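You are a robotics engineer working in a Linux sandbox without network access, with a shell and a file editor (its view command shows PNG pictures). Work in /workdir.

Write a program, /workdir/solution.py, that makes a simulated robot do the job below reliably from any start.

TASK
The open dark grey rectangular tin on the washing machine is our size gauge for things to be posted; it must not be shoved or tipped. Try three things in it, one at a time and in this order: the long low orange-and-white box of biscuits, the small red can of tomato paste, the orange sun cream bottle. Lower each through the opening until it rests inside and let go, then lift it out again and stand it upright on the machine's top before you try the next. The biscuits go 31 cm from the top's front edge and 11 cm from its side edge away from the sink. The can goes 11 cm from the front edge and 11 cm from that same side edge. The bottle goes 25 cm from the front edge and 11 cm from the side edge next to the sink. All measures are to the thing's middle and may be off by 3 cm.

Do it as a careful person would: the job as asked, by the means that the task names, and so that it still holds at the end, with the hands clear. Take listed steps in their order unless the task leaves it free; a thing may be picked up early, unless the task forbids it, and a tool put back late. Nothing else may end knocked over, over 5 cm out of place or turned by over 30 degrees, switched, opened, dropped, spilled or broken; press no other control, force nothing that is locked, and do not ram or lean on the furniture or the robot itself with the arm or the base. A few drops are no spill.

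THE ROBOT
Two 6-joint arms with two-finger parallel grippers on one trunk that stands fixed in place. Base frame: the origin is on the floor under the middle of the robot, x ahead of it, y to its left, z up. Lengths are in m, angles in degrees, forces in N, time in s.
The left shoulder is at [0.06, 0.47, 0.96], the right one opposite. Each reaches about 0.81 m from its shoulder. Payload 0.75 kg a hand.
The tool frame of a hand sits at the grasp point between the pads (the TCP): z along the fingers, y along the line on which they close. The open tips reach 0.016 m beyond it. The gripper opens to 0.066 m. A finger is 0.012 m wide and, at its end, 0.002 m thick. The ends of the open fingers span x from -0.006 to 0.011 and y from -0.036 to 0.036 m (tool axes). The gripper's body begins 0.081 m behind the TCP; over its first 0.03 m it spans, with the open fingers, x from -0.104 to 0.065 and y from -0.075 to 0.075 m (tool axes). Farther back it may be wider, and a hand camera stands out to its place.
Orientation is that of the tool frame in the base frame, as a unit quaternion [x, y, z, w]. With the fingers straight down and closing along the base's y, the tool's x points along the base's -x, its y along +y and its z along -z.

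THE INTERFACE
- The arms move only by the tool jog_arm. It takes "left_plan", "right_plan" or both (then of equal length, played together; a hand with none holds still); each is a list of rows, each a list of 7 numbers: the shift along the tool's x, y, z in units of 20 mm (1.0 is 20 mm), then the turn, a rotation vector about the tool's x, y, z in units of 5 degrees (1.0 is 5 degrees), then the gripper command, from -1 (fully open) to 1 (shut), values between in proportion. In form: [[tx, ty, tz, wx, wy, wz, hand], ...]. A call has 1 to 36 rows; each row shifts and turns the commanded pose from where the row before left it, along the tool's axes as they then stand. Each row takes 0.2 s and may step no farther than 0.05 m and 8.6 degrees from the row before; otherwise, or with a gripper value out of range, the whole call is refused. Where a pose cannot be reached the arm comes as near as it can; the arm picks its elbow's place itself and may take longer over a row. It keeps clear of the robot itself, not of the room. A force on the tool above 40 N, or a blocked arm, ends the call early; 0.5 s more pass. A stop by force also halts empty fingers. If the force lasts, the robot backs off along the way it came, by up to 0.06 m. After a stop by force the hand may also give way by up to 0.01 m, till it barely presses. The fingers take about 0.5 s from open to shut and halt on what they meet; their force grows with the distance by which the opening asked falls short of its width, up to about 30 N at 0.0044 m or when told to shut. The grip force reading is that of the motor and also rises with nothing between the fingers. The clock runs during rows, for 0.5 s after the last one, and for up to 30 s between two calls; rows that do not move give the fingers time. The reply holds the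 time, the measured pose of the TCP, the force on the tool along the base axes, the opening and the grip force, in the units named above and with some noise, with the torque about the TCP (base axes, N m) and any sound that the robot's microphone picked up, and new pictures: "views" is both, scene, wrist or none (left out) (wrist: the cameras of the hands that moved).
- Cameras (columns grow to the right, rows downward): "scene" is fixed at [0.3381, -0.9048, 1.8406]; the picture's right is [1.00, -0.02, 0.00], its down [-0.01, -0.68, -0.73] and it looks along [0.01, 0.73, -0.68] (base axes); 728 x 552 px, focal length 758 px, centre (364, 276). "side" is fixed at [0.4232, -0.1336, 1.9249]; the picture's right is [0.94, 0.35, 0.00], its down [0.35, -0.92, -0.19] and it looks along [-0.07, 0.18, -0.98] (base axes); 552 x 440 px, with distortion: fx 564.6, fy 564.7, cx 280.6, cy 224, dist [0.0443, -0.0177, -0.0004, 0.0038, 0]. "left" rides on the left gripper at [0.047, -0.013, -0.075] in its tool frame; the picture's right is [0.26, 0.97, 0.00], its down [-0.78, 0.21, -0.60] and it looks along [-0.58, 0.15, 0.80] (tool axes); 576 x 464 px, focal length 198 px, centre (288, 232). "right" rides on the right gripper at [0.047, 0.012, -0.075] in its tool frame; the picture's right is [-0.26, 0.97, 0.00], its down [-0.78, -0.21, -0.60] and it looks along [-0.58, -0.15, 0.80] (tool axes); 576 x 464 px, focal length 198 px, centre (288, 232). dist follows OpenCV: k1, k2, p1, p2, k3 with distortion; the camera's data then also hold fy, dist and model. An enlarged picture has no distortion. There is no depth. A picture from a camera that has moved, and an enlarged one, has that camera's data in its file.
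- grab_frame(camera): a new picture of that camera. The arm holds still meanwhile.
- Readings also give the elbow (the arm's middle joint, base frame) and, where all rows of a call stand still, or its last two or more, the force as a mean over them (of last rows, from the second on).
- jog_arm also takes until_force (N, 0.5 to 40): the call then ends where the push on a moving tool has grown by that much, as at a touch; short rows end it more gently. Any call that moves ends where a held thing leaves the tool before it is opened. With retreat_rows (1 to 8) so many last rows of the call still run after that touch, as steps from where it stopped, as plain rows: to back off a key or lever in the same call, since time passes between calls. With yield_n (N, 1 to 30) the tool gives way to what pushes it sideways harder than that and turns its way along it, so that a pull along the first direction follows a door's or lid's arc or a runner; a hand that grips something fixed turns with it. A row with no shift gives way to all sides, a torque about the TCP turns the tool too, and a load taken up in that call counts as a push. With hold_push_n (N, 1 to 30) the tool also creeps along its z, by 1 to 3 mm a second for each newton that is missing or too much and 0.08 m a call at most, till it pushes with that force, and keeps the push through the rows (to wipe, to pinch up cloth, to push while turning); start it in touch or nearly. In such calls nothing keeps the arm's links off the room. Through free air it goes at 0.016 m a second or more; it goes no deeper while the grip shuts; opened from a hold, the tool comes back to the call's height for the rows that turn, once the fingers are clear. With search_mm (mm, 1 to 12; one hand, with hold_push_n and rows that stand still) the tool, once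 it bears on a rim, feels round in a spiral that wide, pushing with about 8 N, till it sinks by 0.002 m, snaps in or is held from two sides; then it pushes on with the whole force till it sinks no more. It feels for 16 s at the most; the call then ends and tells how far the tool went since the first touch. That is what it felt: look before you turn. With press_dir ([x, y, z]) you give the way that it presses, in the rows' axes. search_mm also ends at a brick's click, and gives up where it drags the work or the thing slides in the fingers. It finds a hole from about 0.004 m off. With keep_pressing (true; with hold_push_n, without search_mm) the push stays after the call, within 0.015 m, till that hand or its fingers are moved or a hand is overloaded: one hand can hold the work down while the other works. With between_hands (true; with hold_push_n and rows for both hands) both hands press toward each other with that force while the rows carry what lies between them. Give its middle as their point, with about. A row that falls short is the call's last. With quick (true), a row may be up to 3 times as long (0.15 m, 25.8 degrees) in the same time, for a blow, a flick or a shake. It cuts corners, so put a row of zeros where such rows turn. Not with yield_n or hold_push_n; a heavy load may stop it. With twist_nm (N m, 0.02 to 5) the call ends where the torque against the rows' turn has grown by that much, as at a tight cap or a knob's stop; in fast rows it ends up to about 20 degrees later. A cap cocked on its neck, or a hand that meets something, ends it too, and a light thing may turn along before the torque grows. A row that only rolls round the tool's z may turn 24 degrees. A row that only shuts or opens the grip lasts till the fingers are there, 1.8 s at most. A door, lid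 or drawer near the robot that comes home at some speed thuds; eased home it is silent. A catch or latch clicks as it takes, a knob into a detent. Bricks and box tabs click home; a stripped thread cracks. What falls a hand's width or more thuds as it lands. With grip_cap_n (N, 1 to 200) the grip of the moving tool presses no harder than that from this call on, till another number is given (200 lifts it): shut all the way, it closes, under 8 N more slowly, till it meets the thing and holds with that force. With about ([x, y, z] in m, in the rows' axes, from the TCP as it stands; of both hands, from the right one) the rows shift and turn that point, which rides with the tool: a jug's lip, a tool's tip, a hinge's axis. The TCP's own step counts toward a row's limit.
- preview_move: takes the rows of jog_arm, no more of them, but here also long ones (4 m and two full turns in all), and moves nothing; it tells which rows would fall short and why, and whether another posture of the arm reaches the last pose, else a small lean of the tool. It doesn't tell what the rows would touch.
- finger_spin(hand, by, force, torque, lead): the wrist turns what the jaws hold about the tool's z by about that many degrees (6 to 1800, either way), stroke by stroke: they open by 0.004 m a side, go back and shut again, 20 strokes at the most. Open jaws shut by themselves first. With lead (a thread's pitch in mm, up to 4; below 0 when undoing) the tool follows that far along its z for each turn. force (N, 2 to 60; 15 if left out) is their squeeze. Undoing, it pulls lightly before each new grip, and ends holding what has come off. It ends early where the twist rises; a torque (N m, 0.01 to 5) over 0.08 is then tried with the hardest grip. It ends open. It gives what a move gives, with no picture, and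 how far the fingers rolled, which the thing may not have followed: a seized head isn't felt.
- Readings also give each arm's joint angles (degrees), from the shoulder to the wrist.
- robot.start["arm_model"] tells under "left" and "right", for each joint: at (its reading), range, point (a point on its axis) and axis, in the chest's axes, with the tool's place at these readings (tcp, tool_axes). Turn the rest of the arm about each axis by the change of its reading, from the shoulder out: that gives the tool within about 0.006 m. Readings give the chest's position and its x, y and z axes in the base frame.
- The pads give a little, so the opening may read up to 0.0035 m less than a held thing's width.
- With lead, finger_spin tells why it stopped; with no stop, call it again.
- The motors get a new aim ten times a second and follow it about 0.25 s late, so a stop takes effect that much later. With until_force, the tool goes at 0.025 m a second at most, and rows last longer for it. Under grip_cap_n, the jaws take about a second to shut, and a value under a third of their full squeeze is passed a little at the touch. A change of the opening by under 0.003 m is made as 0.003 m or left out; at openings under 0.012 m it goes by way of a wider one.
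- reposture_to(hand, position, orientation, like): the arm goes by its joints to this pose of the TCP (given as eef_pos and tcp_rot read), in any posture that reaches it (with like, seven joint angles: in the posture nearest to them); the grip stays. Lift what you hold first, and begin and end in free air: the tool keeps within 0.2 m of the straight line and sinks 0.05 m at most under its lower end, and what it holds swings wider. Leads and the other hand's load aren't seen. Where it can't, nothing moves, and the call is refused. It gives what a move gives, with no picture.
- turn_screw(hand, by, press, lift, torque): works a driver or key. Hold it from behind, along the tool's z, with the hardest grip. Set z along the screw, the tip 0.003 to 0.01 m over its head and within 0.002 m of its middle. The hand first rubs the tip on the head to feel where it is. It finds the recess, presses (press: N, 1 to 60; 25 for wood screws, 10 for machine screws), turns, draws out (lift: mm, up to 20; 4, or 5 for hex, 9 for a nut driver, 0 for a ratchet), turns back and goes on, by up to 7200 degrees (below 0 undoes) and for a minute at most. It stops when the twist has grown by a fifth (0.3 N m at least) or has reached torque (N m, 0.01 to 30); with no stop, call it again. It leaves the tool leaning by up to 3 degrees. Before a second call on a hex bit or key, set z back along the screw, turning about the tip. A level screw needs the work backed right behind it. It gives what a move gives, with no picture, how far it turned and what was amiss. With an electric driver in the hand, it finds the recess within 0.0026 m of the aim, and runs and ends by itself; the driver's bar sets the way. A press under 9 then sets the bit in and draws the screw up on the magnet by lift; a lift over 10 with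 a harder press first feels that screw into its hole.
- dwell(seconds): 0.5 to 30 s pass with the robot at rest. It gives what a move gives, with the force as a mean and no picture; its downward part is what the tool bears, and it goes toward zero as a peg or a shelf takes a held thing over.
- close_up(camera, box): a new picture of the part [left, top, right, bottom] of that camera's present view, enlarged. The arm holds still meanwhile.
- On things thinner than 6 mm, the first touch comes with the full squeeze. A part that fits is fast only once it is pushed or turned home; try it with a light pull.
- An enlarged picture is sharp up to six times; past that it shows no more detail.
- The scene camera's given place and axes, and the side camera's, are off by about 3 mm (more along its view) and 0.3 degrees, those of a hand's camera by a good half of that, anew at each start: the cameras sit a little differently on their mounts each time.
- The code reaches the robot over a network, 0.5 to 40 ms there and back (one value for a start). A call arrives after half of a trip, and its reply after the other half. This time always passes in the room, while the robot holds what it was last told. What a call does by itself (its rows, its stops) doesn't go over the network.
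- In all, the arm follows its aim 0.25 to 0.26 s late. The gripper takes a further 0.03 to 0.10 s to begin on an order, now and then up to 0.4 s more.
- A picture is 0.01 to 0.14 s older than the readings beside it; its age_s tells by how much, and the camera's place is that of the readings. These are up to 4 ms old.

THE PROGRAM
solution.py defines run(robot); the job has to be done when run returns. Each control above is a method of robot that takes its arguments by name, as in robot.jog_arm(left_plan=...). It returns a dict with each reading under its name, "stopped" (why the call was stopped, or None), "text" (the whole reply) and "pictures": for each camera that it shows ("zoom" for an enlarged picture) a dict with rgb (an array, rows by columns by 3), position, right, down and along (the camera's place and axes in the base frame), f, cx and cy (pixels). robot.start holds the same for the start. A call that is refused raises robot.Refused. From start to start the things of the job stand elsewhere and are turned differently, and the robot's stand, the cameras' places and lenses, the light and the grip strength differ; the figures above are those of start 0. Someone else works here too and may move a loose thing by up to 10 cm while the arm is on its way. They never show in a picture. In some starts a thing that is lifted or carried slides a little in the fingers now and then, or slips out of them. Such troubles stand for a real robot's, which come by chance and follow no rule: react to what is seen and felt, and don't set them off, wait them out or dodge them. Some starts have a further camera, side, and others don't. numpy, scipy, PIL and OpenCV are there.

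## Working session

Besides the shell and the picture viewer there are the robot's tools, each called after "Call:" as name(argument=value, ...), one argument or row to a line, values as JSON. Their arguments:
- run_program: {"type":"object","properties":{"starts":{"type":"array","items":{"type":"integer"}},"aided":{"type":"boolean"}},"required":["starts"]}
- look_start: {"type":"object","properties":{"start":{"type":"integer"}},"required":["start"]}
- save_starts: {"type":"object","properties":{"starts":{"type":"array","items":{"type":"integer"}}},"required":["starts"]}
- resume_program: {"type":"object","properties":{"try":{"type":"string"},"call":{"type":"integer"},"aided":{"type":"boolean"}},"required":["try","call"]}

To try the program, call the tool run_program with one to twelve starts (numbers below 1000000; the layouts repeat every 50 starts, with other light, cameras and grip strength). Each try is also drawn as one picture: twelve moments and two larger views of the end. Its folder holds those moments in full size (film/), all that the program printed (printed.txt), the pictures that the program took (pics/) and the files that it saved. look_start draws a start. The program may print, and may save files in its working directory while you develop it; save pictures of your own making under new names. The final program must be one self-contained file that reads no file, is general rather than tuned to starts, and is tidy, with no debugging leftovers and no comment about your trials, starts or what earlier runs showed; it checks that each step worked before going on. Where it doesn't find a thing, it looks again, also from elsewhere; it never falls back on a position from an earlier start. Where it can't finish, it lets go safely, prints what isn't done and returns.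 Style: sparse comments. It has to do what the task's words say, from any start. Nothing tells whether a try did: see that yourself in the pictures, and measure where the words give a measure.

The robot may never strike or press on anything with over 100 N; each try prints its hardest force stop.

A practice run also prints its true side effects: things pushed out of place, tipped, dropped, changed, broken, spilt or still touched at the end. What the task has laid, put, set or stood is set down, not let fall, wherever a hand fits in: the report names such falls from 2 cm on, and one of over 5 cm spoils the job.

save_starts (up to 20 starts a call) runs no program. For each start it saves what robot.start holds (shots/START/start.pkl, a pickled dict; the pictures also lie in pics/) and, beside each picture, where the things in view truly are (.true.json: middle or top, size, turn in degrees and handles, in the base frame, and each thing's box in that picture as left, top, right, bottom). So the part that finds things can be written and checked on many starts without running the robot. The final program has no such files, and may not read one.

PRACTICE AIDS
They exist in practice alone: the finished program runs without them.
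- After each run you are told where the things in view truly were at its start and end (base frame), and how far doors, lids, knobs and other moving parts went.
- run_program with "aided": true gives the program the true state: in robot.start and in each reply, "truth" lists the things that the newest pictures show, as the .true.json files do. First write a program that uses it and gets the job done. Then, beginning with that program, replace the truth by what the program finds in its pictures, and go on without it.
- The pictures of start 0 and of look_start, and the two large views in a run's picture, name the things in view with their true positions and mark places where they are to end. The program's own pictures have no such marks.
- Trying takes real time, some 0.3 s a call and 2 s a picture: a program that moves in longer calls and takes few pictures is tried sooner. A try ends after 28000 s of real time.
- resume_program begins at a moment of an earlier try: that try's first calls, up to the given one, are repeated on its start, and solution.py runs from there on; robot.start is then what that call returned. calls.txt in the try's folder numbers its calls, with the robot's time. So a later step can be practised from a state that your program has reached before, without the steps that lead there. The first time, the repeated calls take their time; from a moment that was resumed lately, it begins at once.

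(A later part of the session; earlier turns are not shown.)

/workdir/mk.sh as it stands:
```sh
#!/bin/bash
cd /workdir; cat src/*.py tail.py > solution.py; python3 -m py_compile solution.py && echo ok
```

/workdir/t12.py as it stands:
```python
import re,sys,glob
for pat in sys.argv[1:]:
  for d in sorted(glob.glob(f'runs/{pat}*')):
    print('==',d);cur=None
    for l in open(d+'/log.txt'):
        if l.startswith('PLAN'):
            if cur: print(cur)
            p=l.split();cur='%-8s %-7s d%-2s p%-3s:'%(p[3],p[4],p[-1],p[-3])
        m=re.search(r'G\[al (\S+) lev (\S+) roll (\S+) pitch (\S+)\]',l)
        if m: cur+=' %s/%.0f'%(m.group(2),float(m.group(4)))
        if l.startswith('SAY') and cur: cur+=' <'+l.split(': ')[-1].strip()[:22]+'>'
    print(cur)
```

Call:
run_program(
  starts=[4,9,10,11,12,13,14,16],
  aided=true,
)

```text
start 4: the program ran to its end; ended at 567 s after 562 calls; force stops 1, the hardest at 40 N; side effects: none; picture: runs/014_start4/film.png
truly, at the start (base frame, m): box of biscuits middle [0.49, 0.342, 0.857], turned -90.0 degrees; dark box top [0.375, 0.087, 0.824], turned 175.0 degrees; washer top top [0.554, 0.125, 0.82], turned -180.0 degrees; tin middle [0.361, -0.033, 0.855], turned -150.0 degrees; sun cream bottle middle [0.362, -0.127, 0.895], turned 75.0 degrees; biscuit tin middle [0.375, 0.087, 0.87], turned 175.0 degrees; washing machine programme dial middle [0.298, 0.11, 0.724], turned to 0.0 degrees (shut 0.0, open 315.0); washing machine soap drawer middle [0.373, 0.302, 0.714], slid to 0.0 (shut 0.0, open 0.15); washing machine no-spin key middle [0.308, -0.043, 0.695], slid to -0.0 (shut 0.0, open 0.003); washing machine start key middle [0.308, -0.079, 0.695], slid to -0.0 (shut 0.0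, open 0.003); washing machine cold wash key middle [0.308, -0.007, 0.695], slid to -0.0 (shut 0.0, open 0.003); washing machine power key middle [0.308, -0.115, 0.695], slid to -0.0 (shut 0.0, open 0.003)
truly, at the end (base frame, m): box of biscuits middle [0.626, 0.299, 0.857], turned 3.0 degrees; dark box top [0.375, 0.087, 0.824], turned 174.0 degrees; washer top top [0.554, 0.125, 0.82], turned -180.0 degrees; tin middle [0.425, 0.303, 0.855], turned -82.0 degrees; sun cream bottle middle [0.562, -0.055, 0.895], turned 64.0 degrees; biscuit tin middle [0.375, 0.087, 0.87], turned 174.0 degrees
truly, parts that move: washing machine programme dial turns from 0 (shut) to 315 (open) degrees: 0 at the start, 0 to 0 on the way, 0 at the end; washing machine soap drawer slides from 0 (shut) to 150 (open) mm: 0 at the start, 0 to 0 on the way, 0 at the end; washing machine no-spin key slides from 0 (shut) to 3 (open) mm: -0 at the start, -0 to -0 on the way, -0 at the end; washing machine start key slides from 0 (shut) to 3 (open) mm: -0 at the start, -0 to -0 on the way, -0 at the end; washing machine cold wash key slides from 0 (shut) to 3 (open) mm: -0 at the start, -0 to -0 on the way, -0 at the end; washing machine power key slides from 0 (shut) to 3 (open) mm: -0 at the start, -0 to -0 on the way, -0 at the end; drinking water tap lever turns from 0 (shut) to 80 (open) degrees: 0 at the start, 0 to 0 on the way, 0 at the end; washer water valve turns from 0 (shut) to 90 (open) degrees: 90 at the start, 90 to 90 on the way, 90 at the end
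Starting afresh with the biscuits: the biscuits slipped out of the fingers.
All three were tried in the tin and stand at their places.

start 9: the program ran to its end; ended at 546 s after 579 calls; force stops 0; side effects: none; picture: runs/014_start9/film.png
truly, at the start (base frame, m): box of biscuits middle [0.447, 0.358, 0.857], turned -90.0 degrees; dark box top [0.387, 0.14, 0.824], turned 165.0 degrees; washer top top [0.554, 0.124, 0.82], turned 180.0 degrees; tin middle [0.525, -0.071, 0.855], turned 22.0 degrees; sun cream bottle middle [0.338, -0.124, 0.895], turned 159.0 degrees; biscuit tin middle [0.387, 0.14, 0.87], turned 165.0 degrees; washing machine programme dial middle [0.298, 0.109, 0.724], turned to 0.0 degrees (shut 0.0, open 315.0); washing machine no-spin key middle [0.308, -0.044, 0.695], slid to -0.0 (shut 0.0, open 0.003); washing machine cold wash key middle [0.308, -0.008, 0.695], slid to -0.0 (shut 0.0, open 0.003); washing machine start key middle [0.308, -0.08, 0.695], slid to -0.0 (shut 0.0, open 0.003); washing machine power key middle [0.308, -0.116, 0.695], slid to -0.0 (shut 0.0, open 0.003)
truly, at the end (base frame, m): box of biscuits middle [0.62, 0.305, 0.857], turned -67.0 degrees; dark box top [0.387, 0.14, 0.824], turned 165.0 degrees; washer top top [0.554, 0.124, 0.82], turned 180.0 degrees; tin middle [0.424, 0.302, 0.855], turned -70.0 degrees; sun cream bottle middle [0.565, -0.056, 0.895], turned 174.0 degrees; biscuit tin middle [0.387, 0.14, 0.87], turned 165.0 degrees
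truly, parts that move: washing machine programme dial turns from 0 (shut) to 315 (open) degrees: 0 at the start, 0 to 0 on the way, 0 at the end; washing machine no-spin key slides from 0 (shut) to 3 (open) mm: -0 at the start, -0 to -0 on the way, -0 at the end; washing machine cold wash key slides from 0 (shut) to 3 (open) mm: -0 at the start, -0 to -0 on the way, -0 at the end; washing machine start key slides from 0 (shut) to 3 (open) mm: -0 at the start, -0 to -0 on the way, -0 at the end; washing machine power key slides from 0 (shut) to 3 (open) mm: -0 at the start, -0 to -0 on the way, -0 at the end; washing machine soap drawer slides from 0 (shut) to 150 (open) mm: 0 at the start, 0 to 0 on the way, 0 at the end; drinking water tap lever turns from 0 (shut) to 80 (open) degrees: 0 at the start, 0 to 0 on the way, 0 at the end
All three were tried in the tin and stand at their places.

start 10: the program ran to its end; ended at 452 s after 492 calls; force stops 0; side effects: none; picture: runs/014_start10/film.png
truly, at the start (base frame, m): box of biscuits middle [0.471, 0.279, 0.857], turned -90.0 degrees; dark box top [0.356, 0.085, 0.824], turned 134.0 degrees; washer top top [0.504, 0.074, 0.82], turned 180.0 degrees; tin middle [0.525, -0.188, 0.855], turned 72.0 degrees; sun cream bottle middle [0.342, -0.166, 0.895], turned -151.0 degrees; biscuit tin middle [0.356, 0.085, 0.87], turned 134.0 degrees; washing machine programme dial middle [0.248, 0.059, 0.724], turned to 0.0 degrees (shut 0.0, open 315.0); washing machine cold wash key middle [0.258, -0.058, 0.695], slid to -0.0 (shut 0.0, open 0.003); washing machine soap drawer middle [0.323, 0.252, 0.714], slid to 0.0 (shut 0.0, open 0.15); washing machine no-spin key middle [0.258,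 -0.094, 0.695], slid to -0.0 (shut 0.0, open 0.003); washing machine start key middle [0.258, -0.13, 0.695], slid to -0.0 (shut 0.0, open 0.003); washing machine power key middle [0.258, -0.166, 0.695], slid to -0.0 (shut 0.0, open 0.003)
truly, at the end (base frame, m): box of biscuits middle [0.571, 0.254, 0.857], turned -53.0 degrees; dark box top [0.356, 0.085, 0.824], turned 134.0 degrees; washer top top [0.504, 0.074, 0.82], turned 180.0 degrees; tin middle [0.374, 0.251, 0.855], turned 73.0 degrees; sun cream bottle middle [0.508, -0.109, 0.895], turned -78.0 degrees; biscuit tin middle [0.356, 0.085, 0.87], turned 134.0 degrees
truly, parts that move: washing machine programme dial turns from 0 (shut) to 315 (open) degrees: 0 at the start, 0 to 0 on the way, 0 at the end; washing machine cold wash key slides from 0 (shut) to 3 (open) mm: -0 at the start, -0 to -0 on the way, -0 at the end; washing machine soap drawer slides from 0 (shut) to 150 (open) mm: 0 at the start, 0 to 0 on the way, 0 at the end; washing machine no-spin key slides from 0 (shut) to 3 (open) mm: -0 at the start, -0 to -0 on the way, -0 at the end; washing machine start key slides from 0 (shut) to 3 (open) mm: -0 at the start, -0 to -0 on the way, -0 at the end; washing machine power key slides from 0 (shut) to 3 (open) mm: -0 at the start, -0 to -0 on the way, -0 at the end; drinking water tap lever turns from 0 (shut) to 80 (open) degrees: 0 at the start, 0 to 0 on the way, 0 at the end
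All three were tried in the tin and stand at their places.

start 11: the program ran to its end; ended at 494 s after 507 calls; force stops 0; side effects: none; picture: runs/014_start11/film.png
truly, at the start (base frame, m): box of biscuits middle [0.373, 0.317, 0.857], turned -90.0 degrees; dark box top [0.465, 0.0, 0.824], turned 4.0 degrees; washer top top [0.504, 0.074, 0.82], turned 180.0 degrees; tin middle [0.54, -0.186, 0.855], turned 12.0 degrees; sun cream bottle middle [0.311, -0.18, 0.895], turned 172.0 degrees; biscuit tin middle [0.465, 0.0, 0.87], turned 4.0 degrees; washing machine soap drawer middle [0.323, 0.252, 0.714], slid to 0.0 (shut 0.0, open 0.15); washing machine programme dial middle [0.248, 0.059, 0.724], turned to 0.0 degrees (shut 0.0, open 315.0); washing machine cold wash key middle [0.258, -0.058, 0.695], slid to -0.0 (shut 0.0, open 0.003); box of cocoa middle [0.676, 0.07, 0.877], turned 180.0 degrees
truly, at the end (base frame, m): box of biscuits middle [0.573, 0.257, 0.857], turned -23.0 degrees; dark box top [0.465, 0.0, 0.824], turned 4.0 degrees; washer top top [0.504, 0.074, 0.82], turned 180.0 degrees; tin middle [0.376, 0.253, 0.855], turned -146.0 degrees; sun cream bottle middle [0.512, -0.107, 0.895], turned -81.0 degrees
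truly, parts that move: washing machine soap drawer slides from 0 (shut) to 150 (open) mm: 0 at the start, 0 to 0 on the way, 0 at the end; washing machine programme dial turns from 0 (shut) to 315 (open) degrees: 0 at the start, 0 to 0 on the way, 0 at the end; washing machine cold wash key slides from 0 (shut) to 3 (open) mm: -0 at the start, -0 to -0 on the way, -0 at the end; washing machine no-spin key slides from 0 (shut) to 3 (open) mm: -0 at the start, -0 to -0 on the way, -0 at the end; washing machine start key slides from 0 (shut) to 3 (open) mm: -0 at the start, -0 to -0 on the way, -0 at the end; drinking water tap lever turns from 0 (shut) to 80 (open) degrees: 0 at the start, 0 to 0 on the way, 0 at the end; washing machine power key slides from 0 (shut) to 3 (open) mm: -0 at the start, -0 to -0 on the way, -0 at the end; washer water valve turns from 0 (shut) to 90 (open) degrees: 90 at the start, 90 to 90 on the way, 90 at the end
All three were tried in the tin and stand at their places.

start 12: the program ran to its end; ended at 523 s after 568 calls; force stops 3, the hardest at 40 N; side effects: none; picture: runs/014_start12/film.png
truly, at the start (base frame, m): box of biscuits middle [0.437, 0.23, 0.857], turned -90.0 degrees; dark box top [0.511, 0.021, 0.824], turned 95.0 degrees; washer top top [0.504, 0.024, 0.82], turned -180.0 degrees; tin middle [0.577, -0.188, 0.855], turned 128.0 degrees; sun cream bottle middle [0.287, -0.162, 0.895], turned 88.0 degrees; biscuit tin middle [0.511, 0.021, 0.87], turned 95.0 degrees; washing machine programme dial middle [0.248, 0.01, 0.724], turned to 0.0 degrees (shut 0.0, open 315.0); washing machine soap drawer middle [0.323, 0.202, 0.714], slid to 0.0 (shut 0.0, open 0.15); washing machine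 cold wash key middle [0.258, -0.107, 0.695], slid to -0.0 (shut 0.0, open 0.003); washing machine no-spin key middle [0.258, -0.144, 0.695], slid to -0.0 (shut 0.0, open 0.003); washing machine start key middle [0.258, -0.179, 0.695], slid to -0.0 (shut 0.0, open 0.003); washing machine power key middle [0.258, -0.216, 0.695], slid to -0.0 (shut 0.0, open 0.003)
truly, at the end (base frame, m): box of biscuits middle [0.573, 0.206, 0.857], turned -29.0 degrees; dark box top [0.512, 0.02, 0.824], turned 94.0 degrees; washer top top [0.504, 0.024, 0.82], turned -180.0 degrees; tin middle [0.375, 0.206, 0.855], turned -115.0 degrees; sun cream bottle middle [0.514, -0.153, 0.895], turned 128.0 degrees
truly, parts that move: washing machine programme dial turns from 0 (shut) to 315 (open) degrees: 0 at the start, 0 to 0 on the way, 0 at the end; washing machine soap drawer slides from 0 (shut) to 150 (open) mm: 0 at the start, 0 to 0 on the way, 0 at the end; washing machine cold wash key slides from 0 (shut) to 3 (open) mm: -0 at the start, -0 to -0 on the way, -0 at the end; washing machine no-spin key slides from 0 (shut) to 3 (open) mm: -0 at the start, -0 to -0 on the way, -0 at the end; washing machine start key slides from 0 (shut) to 3 (open) mm: -0 at the start, -0 to -0 on the way, -0 at the end; washing machine power key slides from 0 (shut) to 3 (open) mm: -0 at the start, -0 to -0 on the way, -0 at the end; drinking water tap lever turns from 0 (shut) to 80 (open) degrees: 0 at the start, 0 to 0 on the way, 0 at the end
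All three were tried in the tin and stand at their places.

start 13: the program ran to its end; ended at 526 s after 575 calls; force stops 1, the hardest at 40 N; side effects: none; picture: runs/014_start13/film.png
truly, at the start (base frame, m): box of biscuits middle [0.463, 0.288, 0.857], turned -90.0 degrees; dark box top [0.509, 0.038, 0.824], turned -22.0 degrees; washer top top [0.504, 0.074, 0.82], turned 180.0 degrees; tin middle [0.57, -0.1, 0.855], turned -21.0 degrees; sun cream bottle middle [0.288, -0.117, 0.895], turned -54.0 degrees; biscuit tin middle [0.509, 0.038, 0.87], turned -22.0 degrees; washing machine soap drawer middle [0.323, 0.252, 0.714], slid to 0.0 (shut 0.0, open 0.15); washing machine programme dial middle [0.248, 0.059, 0.724], turned to 0.0 degrees (shut 0.0, open 315.0); washing machine power key middle [0.258, -0.166, 0.695], slid to -0.0 (shut 0.0, open 0.003)
truly, at the end (base frame, m): box of biscuits middle [0.569, 0.246, 0.857], turned -25.0 degrees; dark box top [0.509, 0.038, 0.824], turned -22.0 degrees; washer top top [0.504, 0.074, 0.82], turned 180.0 degrees; tin middle [0.375, 0.252, 0.855], turned 25.0 degrees; sun cream bottle middle [0.513, -0.102, 0.895], turned -45.0 degrees
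truly, parts that move: washing machine soap drawer slides from 0 (shut) to 150 (open) mm: 0 at the start, 0 to 0 on the way, 0 at the end; washing machine programme dial turns from 0 (shut) to 315 (open) degrees: 0 at the start, 0 to 0 on the way, 0 at the end; washing machine power key slides from 0 (shut) to 3 (open) mm: -0 at the start, -0 to -0 on the way, -0 at the end; drinking water tap lever turns from 0 (shut) to 80 (open) degrees: 0 at the start, 0 to 0 on the way, 0 at the end; washer water valve turns from 0 (shut) to 90 (open) degrees: 90 at the start, 90 to 90 on the way, 90 at the end; washing machine start key slides from 0 (shut) to 3 (open) mm: -0 at the start, -0 to -0 on the way, -0 at the end
All three were tried in the tin and stand at their places.

start 14: the program ran to its end; ended at 499 s after 567 calls; force stops 0; side effects: none; picture: runs/014_start14/film.png
truly, at the start (base frame, m): box of biscuits middle [0.368, 0.269, 0.857], turned -90.0 degrees; dark box top [0.446, 0.073, 0.824], turned 152.0 degrees; washer top top [0.504, 0.074, 0.82], turned 180.0 degrees; tin middle [0.493, -0.093, 0.855], turned -13.0 degrees; sun cream bottle middle [0.322, -0.133, 0.895], turned 27.0 degrees; biscuit tin middle [0.446, 0.073, 0.87], turned 152.0 degrees; washing machine soap drawer middle [0.323, 0.252, 0.714], slid to 0.0 (shut 0.0, open 0.15); washing machine programme dial middle [0.248, 0.059, 0.724], turned to 0.0 degrees (shut 0.0, open 315.0); washing machine no-spin key middle [0.258, -0.094, 0.695], slid to -0.0 (shut 0.0, open 0.003); washing machine cold wash key middle [0.258, -0.058, 0.695], slid to -0.0 (shut 0.0, open 0.003); washing machine start key middle [0.258, -0.13, 0.695], slid to -0.0 (shut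 0.0, open 0.003); washing machine power key middle [0.258, -0.166, 0.695], slid to -0.0 (shut 0.0, open 0.003); box of cocoa middle [0.649, 0.07, 0.877], turned 180.0 degrees
truly, at the end (base frame, m): box of biscuits middle [0.571, 0.256, 0.857], turned -61.0 degrees; dark box top [0.446, 0.073, 0.824], turned 152.0 degrees; washer top top [0.504, 0.074, 0.82], turned 180.0 degrees; tin middle [0.375, 0.255, 0.855], turned 93.0 degrees; sun cream bottle middle [0.514, -0.101, 0.895], turned 46.0 degrees
truly, parts that move: washing machine soap drawer slides from 0 (shut) to 150 (open) mm: 0 at the start, 0 to 0 on the way, 0 at the end; washing machine programme dial turns from 0 (shut) to 315 (open) degrees: 0 at the start, 0 to 0 on the way, 0 at the end; washing machine no-spin key slides from 0 (shut) to 3 (open) mm: -0 at the start, -0 to -0 on the way, -0 at the end; washing machine cold wash key slides from 0 (shut) to 3 (open) mm: -0 at the start, -0 to -0 on the way, -0 at the end; washing machine start key slides from 0 (shut) to 3 (open) mm: -0 at the start, -0 to -0 on the way, -0 at the end; washing machine power key slides from 0 (shut) to 3 (open) mm: -0 at the start, -0 to -0 on the way, -0 at the end; drinking water tap lever turns from 0 (shut) to 80 (open) degrees: 0 at the start, 0 to 0 on the way, 0 at the end
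All three were tried in the tin and stand at their places.

start 16: the program ran to its end; ended at 434 s after 484 calls; force stops 0; side effects: none; picture: runs/014_start16/film.png
truly, at the start (base frame, m): box of biscuits middle [0.477, 0.303, 0.857], turned -90.0 degrees; dark box top [0.341, 0.12, 0.824], turned 120.0 degrees; washer top top [0.504, 0.125, 0.82], turned -180.0 degrees; tin middle [0.419, -0.029, 0.855], turned 13.0 degrees; sun cream bottle middle [0.312, -0.07, 0.895], turned -45.0 degrees; biscuit tin middle [0.341, 0.12, 0.87], turned 120.0 degrees; drinking water tap lever middle [0.535, -0.37, 0.926], turned to 0.0 degrees (shut 0.0, open 80.0); washing machine soap drawer middle [0.323, 0.302, 0.714], slid to 0.0 (shut 0.0, open 0.15); box of cocoa middle [0.65, 0.12, 0.877], turned -180.0 degrees; washing machine programme dial middle [0.248, 0.11, 0.724], turned to 0.0 degrees (shut 0.0, open 315.0)
truly, at the end (base frame, m): box of biscuits middle [0.574, 0.303, 0.857], turned -28.0 degrees; dark box top [0.341, 0.12, 0.824], turned 120.0 degrees; washer top top [0.504, 0.125, 0.82], turned -180.0 degrees; tin middle [0.376, 0.304, 0.855], turned 116.0 degrees; sun cream bottle middle [0.51, -0.059, 0.895], turned -59.0 degrees; biscuit tin middle [0.341, 0.12, 0.87], turned 120.0 degrees
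truly, parts that move: drinking water tap lever turns from 0 (shut) to 80 (open) degrees: 0 at the start, 0 to 0 on the way, 0 at the end; washing machine soap drawer slides from 0 (shut) to 150 (open) mm: 0 at the start, 0 to 0 on the way, 0 at the end; washing machine programme dial turns from 0 (shut) to 315 (open) degrees: 0 at the start, 0 to 0 on the way, 0 at the end; washing machine cold wash key slides from 0 (shut) to 3 (open) mm: -0 at the start, -0 to -0 on the way, -0 at the end; washing machine no-spin key slides from 0 (shut) to 3 (open) mm: -0 at the start, -0 to -0 on the way, -0 at the end; washing machine start key slides from 0 (shut) to 3 (open) mm: -0 at the start, -0 to -0 on the way, -0 at the end; washing machine power key slides from 0 (shut) to 3 (open) mm: -0 at the start, -0 to -0 on the way, -0 at the end; washer water valve turns from 0 (shut) to 90 (open) degrees: 90 at the start, 90 to 90 on the way, 90 at the end
All three were tried in the tin and stand at their places.
```

```bash
cd /workdir; cp solution.py sol_dev_014.py; python3 summ.py 014; n=$(grep -n "slipped" runs/014_start4/log.txt | head -1 | cut -d: -f1); sed -n "$((n-7)),$((n+4))p" runs/014_start4/log.txt | cut -c1-170; grep -h "gf 0 " runs/01[234]*/log.txt | grep -v " n3 " | awk '{for(i=1;i<=NF;i++) if($i=="w" && $(i+1)>30 && $(i+1)<55.5) print}' | wc -l; python3 t12.py 014 | awk -F: '{n=split($2,a," "); if(n>1){split(a[1],x,"/"); m=0; for(i=2;i<=n;i++){if(split(a[i],y,"/")==2){d=y[1]-x[1]; e=y[2]-x[2]; if(d>=4||d<=-4||e>=5||e<=-5) m=1}}; if(m) print} else if($0~/==/) print}'
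```

```text
== 014_start10 stops 0 lean err [2.9 2.7 1.6] xy 7.0 bis>tL11 bis>gL12 can>tR5 can>gL2 bot>tR4 bot>gR3
== 014_start11 stops 0 lean err [3.2 3.2 3. ] xy 5.5 bis>tL17 bis>gL17 can>tR7 can>gL4 bot>tR4 bot>gR3
== 014_start12 stops 3 lean err [2.9 2.6 2.5] xy 4.8 bis>tL17 bis>gL17 can>hR1 can>tL8 can>gL7 bot>tL4 bot>gR4
== 014_start13 stops 1 lean err [3.6 2.8 2.8] xy 8.1 bis>tL15 bis>gL15 can>hR2 can>tL7 can>gL6 bot>tL3 bot>gR4
== 014_start14 stops 0 lean err [3.5 3.1 2.6] xy 2.0 bis>tL12 bis>gL12 can>hR1 can>tL2 can>gL2 bot>tL4 bot>gR4
== 014_start16 stops 0 lean err [2.6 2.2 1.4] xy 2.2 bis>tL11 bis>gL11 can>tL6 can>gL2 bot>tL3 bot>gR4
== 014_start4 stops 1 lean err [3.1 2.9 1.6] xy 3.5 bis>tL12 bis>gL13 bis>gL12 can>tL5 can>gL1 bot>tL4 bot>gR3
!! call 134 stopped in row 2 (left hand): the held thing left the tool; the commanded pose is now th
SAY c134 Starting afresh with the biscuits: the biscuits slipped out of the fingers. (look 16)
== 014_start9 stops 0 lean err [4.  2.6 2.1] xy 5.9 bis>tL11 bis>gL13 can>hR2 can>tL3 can>gL1 bot>tL4 bot>gR4
LOOK 16 c131 t147.2 cpu 0.2 left [ 0.3 -0.1  0.1  0.  -0.  -0. ] 25/0.95  G[al 6 lev 20 roll 4.0 pitch -0.1] | top 19/0.99 | tin 11/0.94 e(-8 2 -0 -0.4d) | bis* 13/0.86 e
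     clear 19.5 true tin [0.375, 0.088, 0.87] 175.0
  creep from 29.4 to 110.0
    c132 t148.6 l n1 tcp [365.5  91.5 943.6] lag [ -0.8   1.  -24.1   2.    1.8   0.1] str 0.534 w 48.3 gf 15 F 12 q 30.5 68.1 tau 5.9 -3.8 P -24
    c133 t149.5 l n1 tcp [365.7  91.5 968.9] lag [  0.2  -0.2 -23.8   2.2   1.8   0.2] str 0.543 w 48.3 gf 14 F 12 q 29.8 64.4 tau 6.0 -3.8 P -24
   !! call 134 stopped in row 2 (left hand): the held thing left the tool; the commanded pose is now the measured one []
    c134 t151.5 l n1 tcp [ 365.    91.7 1000.4] lag [0. 0. 0. 0. 0. 0.] str 0.552 w 10.5 gf 0 F 6 q 28.8 60.1 tau -0.2 -0.7 P -3
SAY c134 Starting afresh with the biscuits: the biscuits slipped out of the fingers.
    c135 t152.9 l n3 tcp [ 364.3   91.8 1000.5] lag [-0.7  0.1  0.2  0.   0.1  0.1] str 0.552 w 22.9 gf 0 F 19 q 28.8 60.0 tau -0.6 -2.5 P -3
    c136 t158.8 l n27 tcp [ 125.7  225.6 1148.8] lag [ 1.  -2.9 -1.4 -0.1 -0.4  0.5] str 0.465 w 22.9 gf 0 F 15 q -17.5 90.8 tau 2.9 1.4 P -4
LOOK 17 c139 t159.9 cpu 13.3 side   | top 18/0.99 | tin 17/0.89 e(-8 2 -0 0.2d) | bis 16/0.95 e(-8 1 2 0.2d) | can 8/0.68 e(-7 2 0) | bot 10/0.71 e(-7 1 -0) | coc 16/0.96
     clear 100.0 true tin [0.375, 0.087, 0.87] 174.0
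170
== runs/014_start10
biscuits tin     d17 p-0 : 21/-1 25/-1 26/-1 26/-2 26/-2 25/-2
== runs/014_start11
== runs/014_start12
== runs/014_start13
== runs/014_start14
== runs/014_start16
biscuits goal    d17 p0  : 21/-0 26/-0 27/-0 27/-1 27/-1
== runs/014_start4
biscuits tin     d18 p0  : 22/-2 30/0 33/-1 34/-1 34/-1 34/-2
biscuits goal    d16 p1  : 20/0 20/0 36/4 36/4 36/4 36/2
bottle   goal    d53 p34 : 20/35 20/35 22/37 28/35 29/34 <SAY c562 All three wer>
== runs/014_start9
```

```bash
cd /workdir; ./mk.sh; echo 'SQUEEZE["biscuits"]=200' >> solution.py
```

```text
ok
```

Call:
run_program(
  starts=[4,16,17,18,20,21],
  aided=true,
)

```text
start 4: the program ran to its end; ended at 403 s after 377 calls; force stops 0; side effects: biscuits pack broken; picture: runs/015_start4/film.png
truly, at the start (base frame, m): box of biscuits middle [0.49, 0.342, 0.857], turned -90.0 degrees; dark box top [0.375, 0.087, 0.824], turned 175.0 degrees; washer top top [0.554, 0.125, 0.82], turned -180.0 degrees; tin middle [0.361, -0.033, 0.855], turned -150.0 degrees; sun cream bottle middle [0.362, -0.127, 0.895], turned 75.0 degrees; biscuit tin middle [0.375, 0.087, 0.87], turned 175.0 degrees; washing machine programme dial middle [0.298, 0.11, 0.724], turned to 0.0 degrees (shut 0.0, open 315.0); washing machine soap drawer middle [0.373, 0.302, 0.714], slid to 0.0 (shut 0.0, open 0.15); washing machine no-spin key middle [0.308, -0.043, 0.695], slid to -0.0 (shut 0.0, open 0.003); washing machine start key middle [0.308, -0.079, 0.695], slid to -0.0 (shut 0.0, open 0.003); washing machine cold wash key middle [0.308, -0.007, 0.695], slid to -0.0 (shut 0.0, open 0.003); washing machine power key middle [0.308, -0.115, 0.695], slid to -0.0 (shut 0.0, open 0.003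)
truly, at the end (base frame, m): box of biscuits middle [0.46, 0.343, 0.857], turned -91.0 degrees; dark box top [0.375, 0.087, 0.824], turned 175.0 degrees; washer top top [0.554, 0.125, 0.82], turned -180.0 degrees; tin middle [0.361, -0.033, 0.855], turned -150.0 degrees; sun cream bottle middle [0.362, -0.127, 0.895], turned 75.0 degrees; biscuit tin middle [0.375, 0.087, 0.87], turned 175.0 degrees
truly, parts that move: washing machine programme dial turns from 0 (shut) to 315 (open) degrees: 0 at the start, 0 to 0 on the way, 0 at the end; washing machine soap drawer slides from 0 (shut) to 150 (open) mm: 0 at the start, 0 to 0 on the way, 0 at the end; washing machine no-spin key slides from 0 (shut) to 3 (open) mm: -0 at the start, -0 to -0 on the way, -0 at the end; washing machine start key slides from 0 (shut) to 3 (open) mm: -0 at the start, -0 to -0 on the way, -0 at the end; washing machine cold wash key slides from 0 (shut) to 3 (open) mm: -0 at the start, -0 to -0 on the way, -0 at the end; washing machine power key slides from 0 (shut) to 3 (open) mm: -0 at the start, -0 to -0 on the way, -0 at the end; drinking water tap lever turns from 0 (shut) to 80 (open) degrees: 0 at the start, 0 to 0 on the way, 0 at the end
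Starting afresh with the biscuits: the fingers didn't close on the biscuits.
Starting afresh with the biscuits: the fingers didn't close on the biscuits.
Starting afresh with the biscuits: the fingers didn't close on the biscuits.
Starting afresh with the biscuits: the fingers didn't close on the biscuits.
Starting afresh with the biscuits: the fingers didn't close on the biscuits.
Starting afresh with the biscuits: the fingers didn't close on the biscuits.
Starting afresh with the biscuits: the fingers didn't close on the biscuits.
Starting afresh with the biscuits: the fingers didn't close on the biscuits.
Starting afresh with the biscuits: the fingers didn't close on the biscuits.
Starting afresh with the biscuits: the fingers didn't close on the biscuits.
Starting afresh with the biscuits: the fingers didn't close on the biscuits.
Starting afresh with the biscuits: the fingers didn't close on the biscuits.
Not done: the biscuits wasn't tried in the tin.
Not done: the can wasn't tried in the tin.
Not done: the bottle wasn't tried in the tin.

start 16: the program ran to its end; ended at 769 s after 502 calls; force stops 0; side effects: biscuits pack broken; picture: runs/015_start16/film.png
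truly, at the start (base frame, m): box of biscuits middle [0.477, 0.303, 0.857], turned -90.0 degrees; dark box top [0.341, 0.12, 0.824], turned 120.0 degrees; washer top top [0.504, 0.125, 0.82], turned -180.0 degrees; tin middle [0.419, -0.029, 0.855], turned 13.0 degrees; sun cream bottle middle [0.312, -0.07, 0.895], turned -45.0 degrees; biscuit tin middle [0.341, 0.12, 0.87], turned 120.0 degrees; drinking water tap lever middle [0.535, -0.37, 0.926], turned to 0.0 degrees (shut 0.0, open 80.0); washing machine soap drawer middle [0.323, 0.302, 0.714], slid to 0.0 (shut 0.0, open 0.15); box of cocoa middle [0.65, 0.12, 0.877], turned -180.0 degrees; washing machine programme dial middle [0.248, 0.11, 0.724], turned to 0.0 degrees (shut 0.0, open 315.0)
truly, at the end (base frame, m): box of biscuits middle [0.57, 0.311, 0.857], turned -66.0 degrees; dark box top [0.342, 0.124, 0.824], turned 120.0 degrees; washer top top [0.504, 0.125, 0.82], turned -180.0 degrees; tin middle [0.313, 0.143, 0.85], turned 54.0 degrees; sun cream bottle middle [0.312, -0.07, 0.895], turned -45.0 degrees; biscuit tin middle [0.342, 0.124, 0.87], turned 120.0 degrees
truly, parts that move: drinking water tap lever turns from 0 (shut) to 80 (open) degrees: 0 at the start, 0 to 0 on the way, 0 at the end; washing machine soap drawer slides from 0 (shut) to 150 (open) mm: 0 at the start, 0 to 0 on the way, 0 at the end; washing machine programme dial turns from 0 (shut) to 315 (open) degrees: 0 at the start, 0 to 0 on the way, 0 at the end; washing machine cold wash key slides from 0 (shut) to 3 (open) mm: -0 at the start, -0 to -0 on the way, -0 at the end; washing machine no-spin key slides from 0 (shut) to 3 (open) mm: -0 at the start, -0 to -0 on the way, -0 at the end; washing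 machine start key slides from 0 (shut) to 3 (open) mm: -0 at the start, -0 to -0 on the way, -0 at the end; washing machine power key slides from 0 (shut) to 3 (open) mm: -0 at the start, -0 to -0 on the way, -0 at the end; washer water valve turns from 0 (shut) to 90 (open) degrees: 90 at the start, 90 to 90 on the way, 90 at the end
Starting afresh with the can: the can slipped out of the fingers.
Starting afresh with the can: the can slipped out of the fingers.
Starting afresh with the can: no safe way to take the can.
Starting afresh with the can: no safe way to take the can.
Starting afresh with the can: no safe way to take the can.
Starting afresh with the can: no safe way to take the can.
Starting afresh with the can: no safe way to take the can.
Starting afresh with the can: no safe way to take the can.
Starting afresh with the can: no safe way to take the can.
Starting afresh with the can: no safe way to take the can.
Starting afresh with the can: no safe way to take the can.
Not done: the can isn't at its place.
Not done: the bottle wasn't tried in the tin.

start 17: the program ran to its end; ended at 394 s after 376 calls; force stops 0; side effects: biscuits pack broken; picture: runs/015_start17/film.png
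truly, at the start (base frame, m): box of biscuits middle [0.392, 0.274, 0.857], turned -90.0 degrees; dark box top [0.508, 0.03, 0.824], turned 118.0 degrees; washer top top [0.504, 0.074, 0.82], turned -180.0 degrees; tin middle [0.522, -0.165, 0.855], turned -60.0 degrees; sun cream bottle middle [0.337, -0.193, 0.895], turned 85.0 degrees; biscuit tin middle [0.508, 0.03, 0.87], turned 118.0 degrees; washing machine programme dial middle [0.248, 0.059, 0.724], turned to 0.0 degrees (shut 0.0, open 315.0); washing machine no-spin key middle [0.258, -0.094, 0.695], slid to -0.0 (shut 0.0, open 0.003); washing machine cold wash key middle [0.258, -0.058, 0.695], slid to -0.0 (shut 0.0, open 0.003); washing machine start key middle [0.258, -0.13, 0.695], slid to -0.0 (shut 0.0, open 0.003); washing machine power key middle [0.258, -0.166, 0.695], slid to -0.0 (shut 0.0, open 0.003)
truly, at the end (base frame, m): box of biscuits middle [0.345, 0.271, 0.857], turned -88.0 degrees; dark box top [0.508, 0.03, 0.824], turned 118.0 degrees; washer top top [0.504, 0.074, 0.82], turned -180.0 degrees; tin middle [0.522, -0.165, 0.855], turned -60.0 degrees; sun cream bottle middle [0.337, -0.193, 0.895], turned 85.0 degrees
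truly, parts that move: washing machine programme dial turns from 0 (shut) to 315 (open) degrees: 0 at the start, 0 to 0 on the way, 0 at the end; washing machine no-spin key slides from 0 (shut) to 3 (open) mm: -0 at the start, -0 to -0 on the way, -0 at the end; washing machine cold wash key slides from 0 (shut) to 3 (open) mm: -0 at the start, -0 to -0 on the way, -0 at the end; washing machine start key slides from 0 (shut) to 3 (open) mm: -0 at the start, -0 to -0 on the way, -0 at the end; washing machine power key slides from 0 (shut) to 3 (open) mm: -0 at the start, -0 to -0 on the way, -0 at the end; washing machine soap drawer slides from 0 (shut) to 150 (open) mm: 0 at the start, 0 to 0 on the way, 0 at the end; drinking water tap lever turns from 0 (shut) to 80 (open) degrees: 0 at the start, 0 to 0 on the way, 0 at the end
Starting afresh with the biscuits: the fingers didn't close on the biscuits.
Starting afresh with the biscuits: the fingers didn't close on the biscuits.
Starting afresh with the biscuits: the fingers didn't close on the biscuits.
Starting afresh with the biscuits: the fingers didn't close on the biscuits.
Starting afresh with the biscuits: the fingers didn't close on the biscuits.
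Starting afresh with the biscuits: the fingers didn't close on the biscuits.
Starting afresh with the biscuits: the fingers didn't close on the biscuits.
Starting afresh with the biscuits: the fingers didn't close on the biscuits.
Starting afresh with the biscuits: the fingers didn't close on the biscuits.
Starting afresh with the biscuits: the fingers didn't close on the biscuits.
Starting afresh with the biscuits: the fingers didn't close on the biscuits.
Starting afresh with the biscuits: the fingers didn't close on the biscuits.
Not done: the biscuits wasn't tried in the tin.
Not done: the can wasn't tried in the tin.
Not done: the bottle wasn't tried in the tin.

start 18: the program ran to its end; ended at 498 s after 547 calls; force stops 0; side effects: biscuits pack broken; picture: runs/015_start18/film.png
truly, at the start (base frame, m): box of biscuits middle [0.421, 0.261, 0.857], turned -90.0 degrees; dark box top [0.51, -0.006, 0.824], turned -86.0 degrees; washer top top [0.554, 0.024, 0.82], turned 180.0 degrees; tin middle [0.338, -0.111, 0.855], turned 2.0 degrees; sun cream bottle middle [0.336, -0.197, 0.895], turned 173.0 degrees; biscuit tin middle [0.51, -0.006, 0.87], turned -86.0 degrees; washing machine programme dial middle [0.298, 0.009, 0.724], turned to 0.0 degrees (shut 0.0, open 315.0); washing machine cold wash key middle [0.308, -0.108, 0.695], slid to -0.0 (shut 0.0, open 0.003); washing machine no-spin key middle [0.308, -0.144, 0.695], slid to -0.0 (shut 0.0, open 0.003); washing machine soap drawer middle [0.373, 0.202, 0.714], slid to 0.0 (shut 0.0, open 0.15); washing machine start key middle [0.308, -0.18, 0.695], slid to -0.0 (shut 0.0, open 0.003); washing machine power key middle [0.308, -0.216, 0.695], slid to -0.0 (shut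 0.0, open 0.003)
truly, at the end (base frame, m): box of biscuits middle [0.627, 0.211, 0.857], turned -30.0 degrees; dark box top [0.511, -0.005, 0.824], turned -86.0 degrees; washer top top [0.554, 0.024, 0.82], turned 180.0 degrees; tin middle [0.426, 0.208, 0.855], turned 60.0 degrees; sun cream bottle middle [0.565, -0.15, 0.895], turned -164.0 degrees
truly, parts that move: washing machine programme dial turns from 0 (shut) to 315 (open) degrees: 0 at the start, 0 to 0 on the way, 0 at the end; washing machine cold wash key slides from 0 (shut) to 3 (open) mm: -0 at the start, -0 to -0 on the way, -0 at the end; washing machine no-spin key slides from 0 (shut) to 3 (open) mm: -0 at the start, -0 to -0 on the way, -0 at the end; washing machine soap drawer slides from 0 (shut) to 150 (open) mm: 0 at the start, 0 to 0 on the way, 0 at the end; washing machine start key slides from 0 (shut) to 3 (open) mm: -0 at the start, -0 to -0 on the way, -0 at the end; washing machine power key slides from 0 (shut) to 3 (open) mm: -0 at the start, -0 to -0 on the way, -0 at the end; drinking water tap lever turns from 0 (shut) to 80 (open) degrees: 0 at the start, 0 to 0 on the way, 0 at the end
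All three were tried in the tin and stand at their places.

start 20: the program ran to its end; ended at 367 s after 361 calls; force stops 0; side effects: biscuits pack broken; picture: runs/015_start20/film.png
truly, at the start (base frame, m): box of biscuits middle [0.46, 0.299, 0.857], turned -90.0 degrees; dark box top [0.412, 0.037, 0.824], turned 15.0 degrees; washer top top [0.554, 0.074, 0.82], turned -180.0 degrees; tin middle [0.582, -0.139, 0.855], turned -50.0 degrees; sun cream bottle middle [0.361, -0.137, 0.895], turned 59.0 degrees; biscuit tin middle [0.412, 0.037, 0.87], turned 15.0 degrees; washing machine programme dial middle [0.298, 0.059, 0.724], turned to 0.0 degrees (shut 0.0, open 315.0); washing machine soap drawer middle [0.373, 0.252, 0.714], slid to 0.0 (shut 0.0, open 0.15); washing machine cold wash key middle [0.308, -0.058, 0.695], slid to -0.0 (shut 0.0, open 0.003); washing machine no-spin key middle [0.308, -0.094, 0.695], slid to -0.0 (shut 0.0, open 0.003); washing machine start key middle [0.308, -0.13, 0.695], slid to -0.0 (shut 0.0, open 0.003); washing machine power key middle [0.308, -0.166, 0.695], slid to -0.0 (shut 0.0, open 0.003)
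truly, at the end (base frame, m): box of biscuits middle [0.44, 0.298, 0.857], turned -90.0 degrees; dark box top [0.412, 0.037, 0.824], turned 15.0 degrees; washer top top [0.554, 0.074, 0.82], turned -180.0 degrees; tin middle [0.582, -0.139, 0.855], turned -50.0 degrees; sun cream bottle middle [0.361, -0.137, 0.895], turned 59.0 degrees; biscuit tin middle [0.412, 0.037, 0.87], turned 15.0 degrees
truly, parts that move: washing machine programme dial turns from 0 (shut) to 315 (open) degrees: 0 at the start, 0 to 0 on the way, 0 at the end; washing machine soap drawer slides from 0 (shut) to 150 (open) mm: 0 at the start, 0 to 0 on the way, 0 at the end; washing machine cold wash key slides from 0 (shut) to 3 (open) mm: -0 at the start, -0 to -0 on the way, -0 at the end; washing machine no-spin key slides from 0 (shut) to 3 (open) mm: -0 at the start, -0 to -0 on the way, -0 at the end; washing machine start key slides from 0 (shut) to 3 (open) mm: -0 at the start, -0 to -0 on the way, -0 at the end; washing machine power key slides from 0 (shut) to 3 (open) mm: -0 at the start, -0 to -0 on the way, -0 at the end
Starting afresh with the biscuits: the fingers didn't close on the biscuits.
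Starting afresh with the biscuits: the fingers didn't close on the biscuits.
Starting afresh with the biscuits: the fingers didn't close on the biscuits.
Starting afresh with the biscuits: the fingers didn't close on the biscuits.
Starting afresh with the biscuits: the fingers didn't close on the biscuits.
Starting afresh with the biscuits: the fingers didn't close on the biscuits.
Starting afresh with the biscuits: the fingers didn't close on the biscuits.
Starting afresh with the biscuits: the fingers didn't close on the biscuits.
Starting afresh with the biscuits: the fingers didn't close on the biscuits.
Starting afresh with the biscuits: the fingers didn't close on the biscuits.
Starting afresh with the biscuits: the fingers didn't close on the biscuits.
Starting afresh with the biscuits: the fingers didn't close on the biscuits.
Not done: the biscuits wasn't tried in the tin.
Not done: the can wasn't tried in the tin.
Not done: the bottle wasn't tried in the tin.

start 21: the program ran to its end; ended at 432 s after 380 calls; force stops 0; side effects: biscuits pack broken; picture: runs/015_start21/film.png
truly, at the start (base frame, m): box of biscuits middle [0.55, 0.239, 0.857], turned -90.0 degrees; dark box top [0.491, 0.029, 0.824], turned 171.0 degrees; washer top top [0.554, 0.074, 0.82], turned 180.0 degrees; tin middle [0.544, -0.128, 0.855], turned 20.0 degrees; sun cream bottle middle [0.437, -0.148, 0.895], turned -118.0 degrees; biscuit tin middle [0.491, 0.029, 0.87], turned 171.0 degrees; washing machine programme dial middle [0.298, 0.059, 0.724], turned to 0.0 degrees (shut 0.0, open 315.0); washing machine cold wash key middle [0.308, -0.058, 0.695], slid to -0.0 (shut 0.0, open 0.003); washing machine no-spin key middle [0.308, -0.094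, 0.695], slid to -0.0 (shut 0.0, open 0.003); washing machine start key middle [0.308, -0.13, 0.695], slid to -0.0 (shut 0.0, open 0.003); washing machine power key middle [0.308, -0.166, 0.695], slid to -0.0 (shut 0.0, open 0.003)
truly, at the end (base frame, m): box of biscuits middle [0.62, 0.232, 0.857], turned -91.0 degrees; dark box top [0.491, 0.029, 0.824], turned 171.0 degrees; washer top top [0.554, 0.074, 0.82], turned 180.0 degrees; tin middle [0.544, -0.128, 0.855], turned 20.0 degrees; sun cream bottle middle [0.437, -0.148, 0.895], turned -118.0 degrees
truly, parts that move: washing machine programme dial turns from 0 (shut) to 315 (open) degrees: 0 at the start, 0 to 0 on the way, 0 at the end; washing machine cold wash key slides from 0 (shut) to 3 (open) mm: -0 at the start, -0 to -0 on the way, -0 at the end; washing machine no-spin key slides from 0 (shut) to 3 (open) mm: -0 at the start, -0 to -0 on the way, -0 at the end; washing machine start key slides from 0 (shut) to 3 (open) mm: -0 at the start, -0 to -0 on the way, -0 at the end; washing machine power key slides from 0 (shut) to 3 (open) mm: -0 at the start, -0 to -0 on the way, -0 at the end; washing machine soap drawer slides from 0 (shut) to 150 (open) mm: 0 at the start, 0 to 0 on the way, 0 at the end; drinking water tap lever turns from 0 (shut) to 80 (open) degrees: 0 at the start, 0 to 0 on the way, 0 at the end; washer water valve turns from 0 (shut) to 90 (open) degrees: 90 at the start, 90 to 90 on the way, 90 at the end
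Starting afresh with the biscuits: the fingers didn't close on the biscuits.
Starting afresh with the biscuits: the fingers didn't close on the biscuits.
Starting afresh with the biscuits: the fingers didn't close on the biscuits.
Starting afresh with the biscuits: the fingers didn't close on the biscuits.
Starting afresh with the biscuits: the fingers didn't close on the biscuits.
Starting afresh with the biscuits: the fingers didn't close on the biscuits.
Starting afresh with the biscuits: the fingers didn't close on the biscuits.
Starting afresh with the biscuits: the fingers didn't close on the biscuits.
Starting afresh with the biscuits: the fingers didn't close on the biscuits.
Starting afresh with the biscuits: the fingers didn't close on the biscuits.
Starting afresh with the biscuits: the fingers didn't close on the biscuits.
Starting afresh with the biscuits: the fingers didn't close on the biscuits.
Not done: the biscuits wasn't tried in the tin.
Not done: the can wasn't tried in the tin.
Not done: the bottle wasn't tried in the tin.
```

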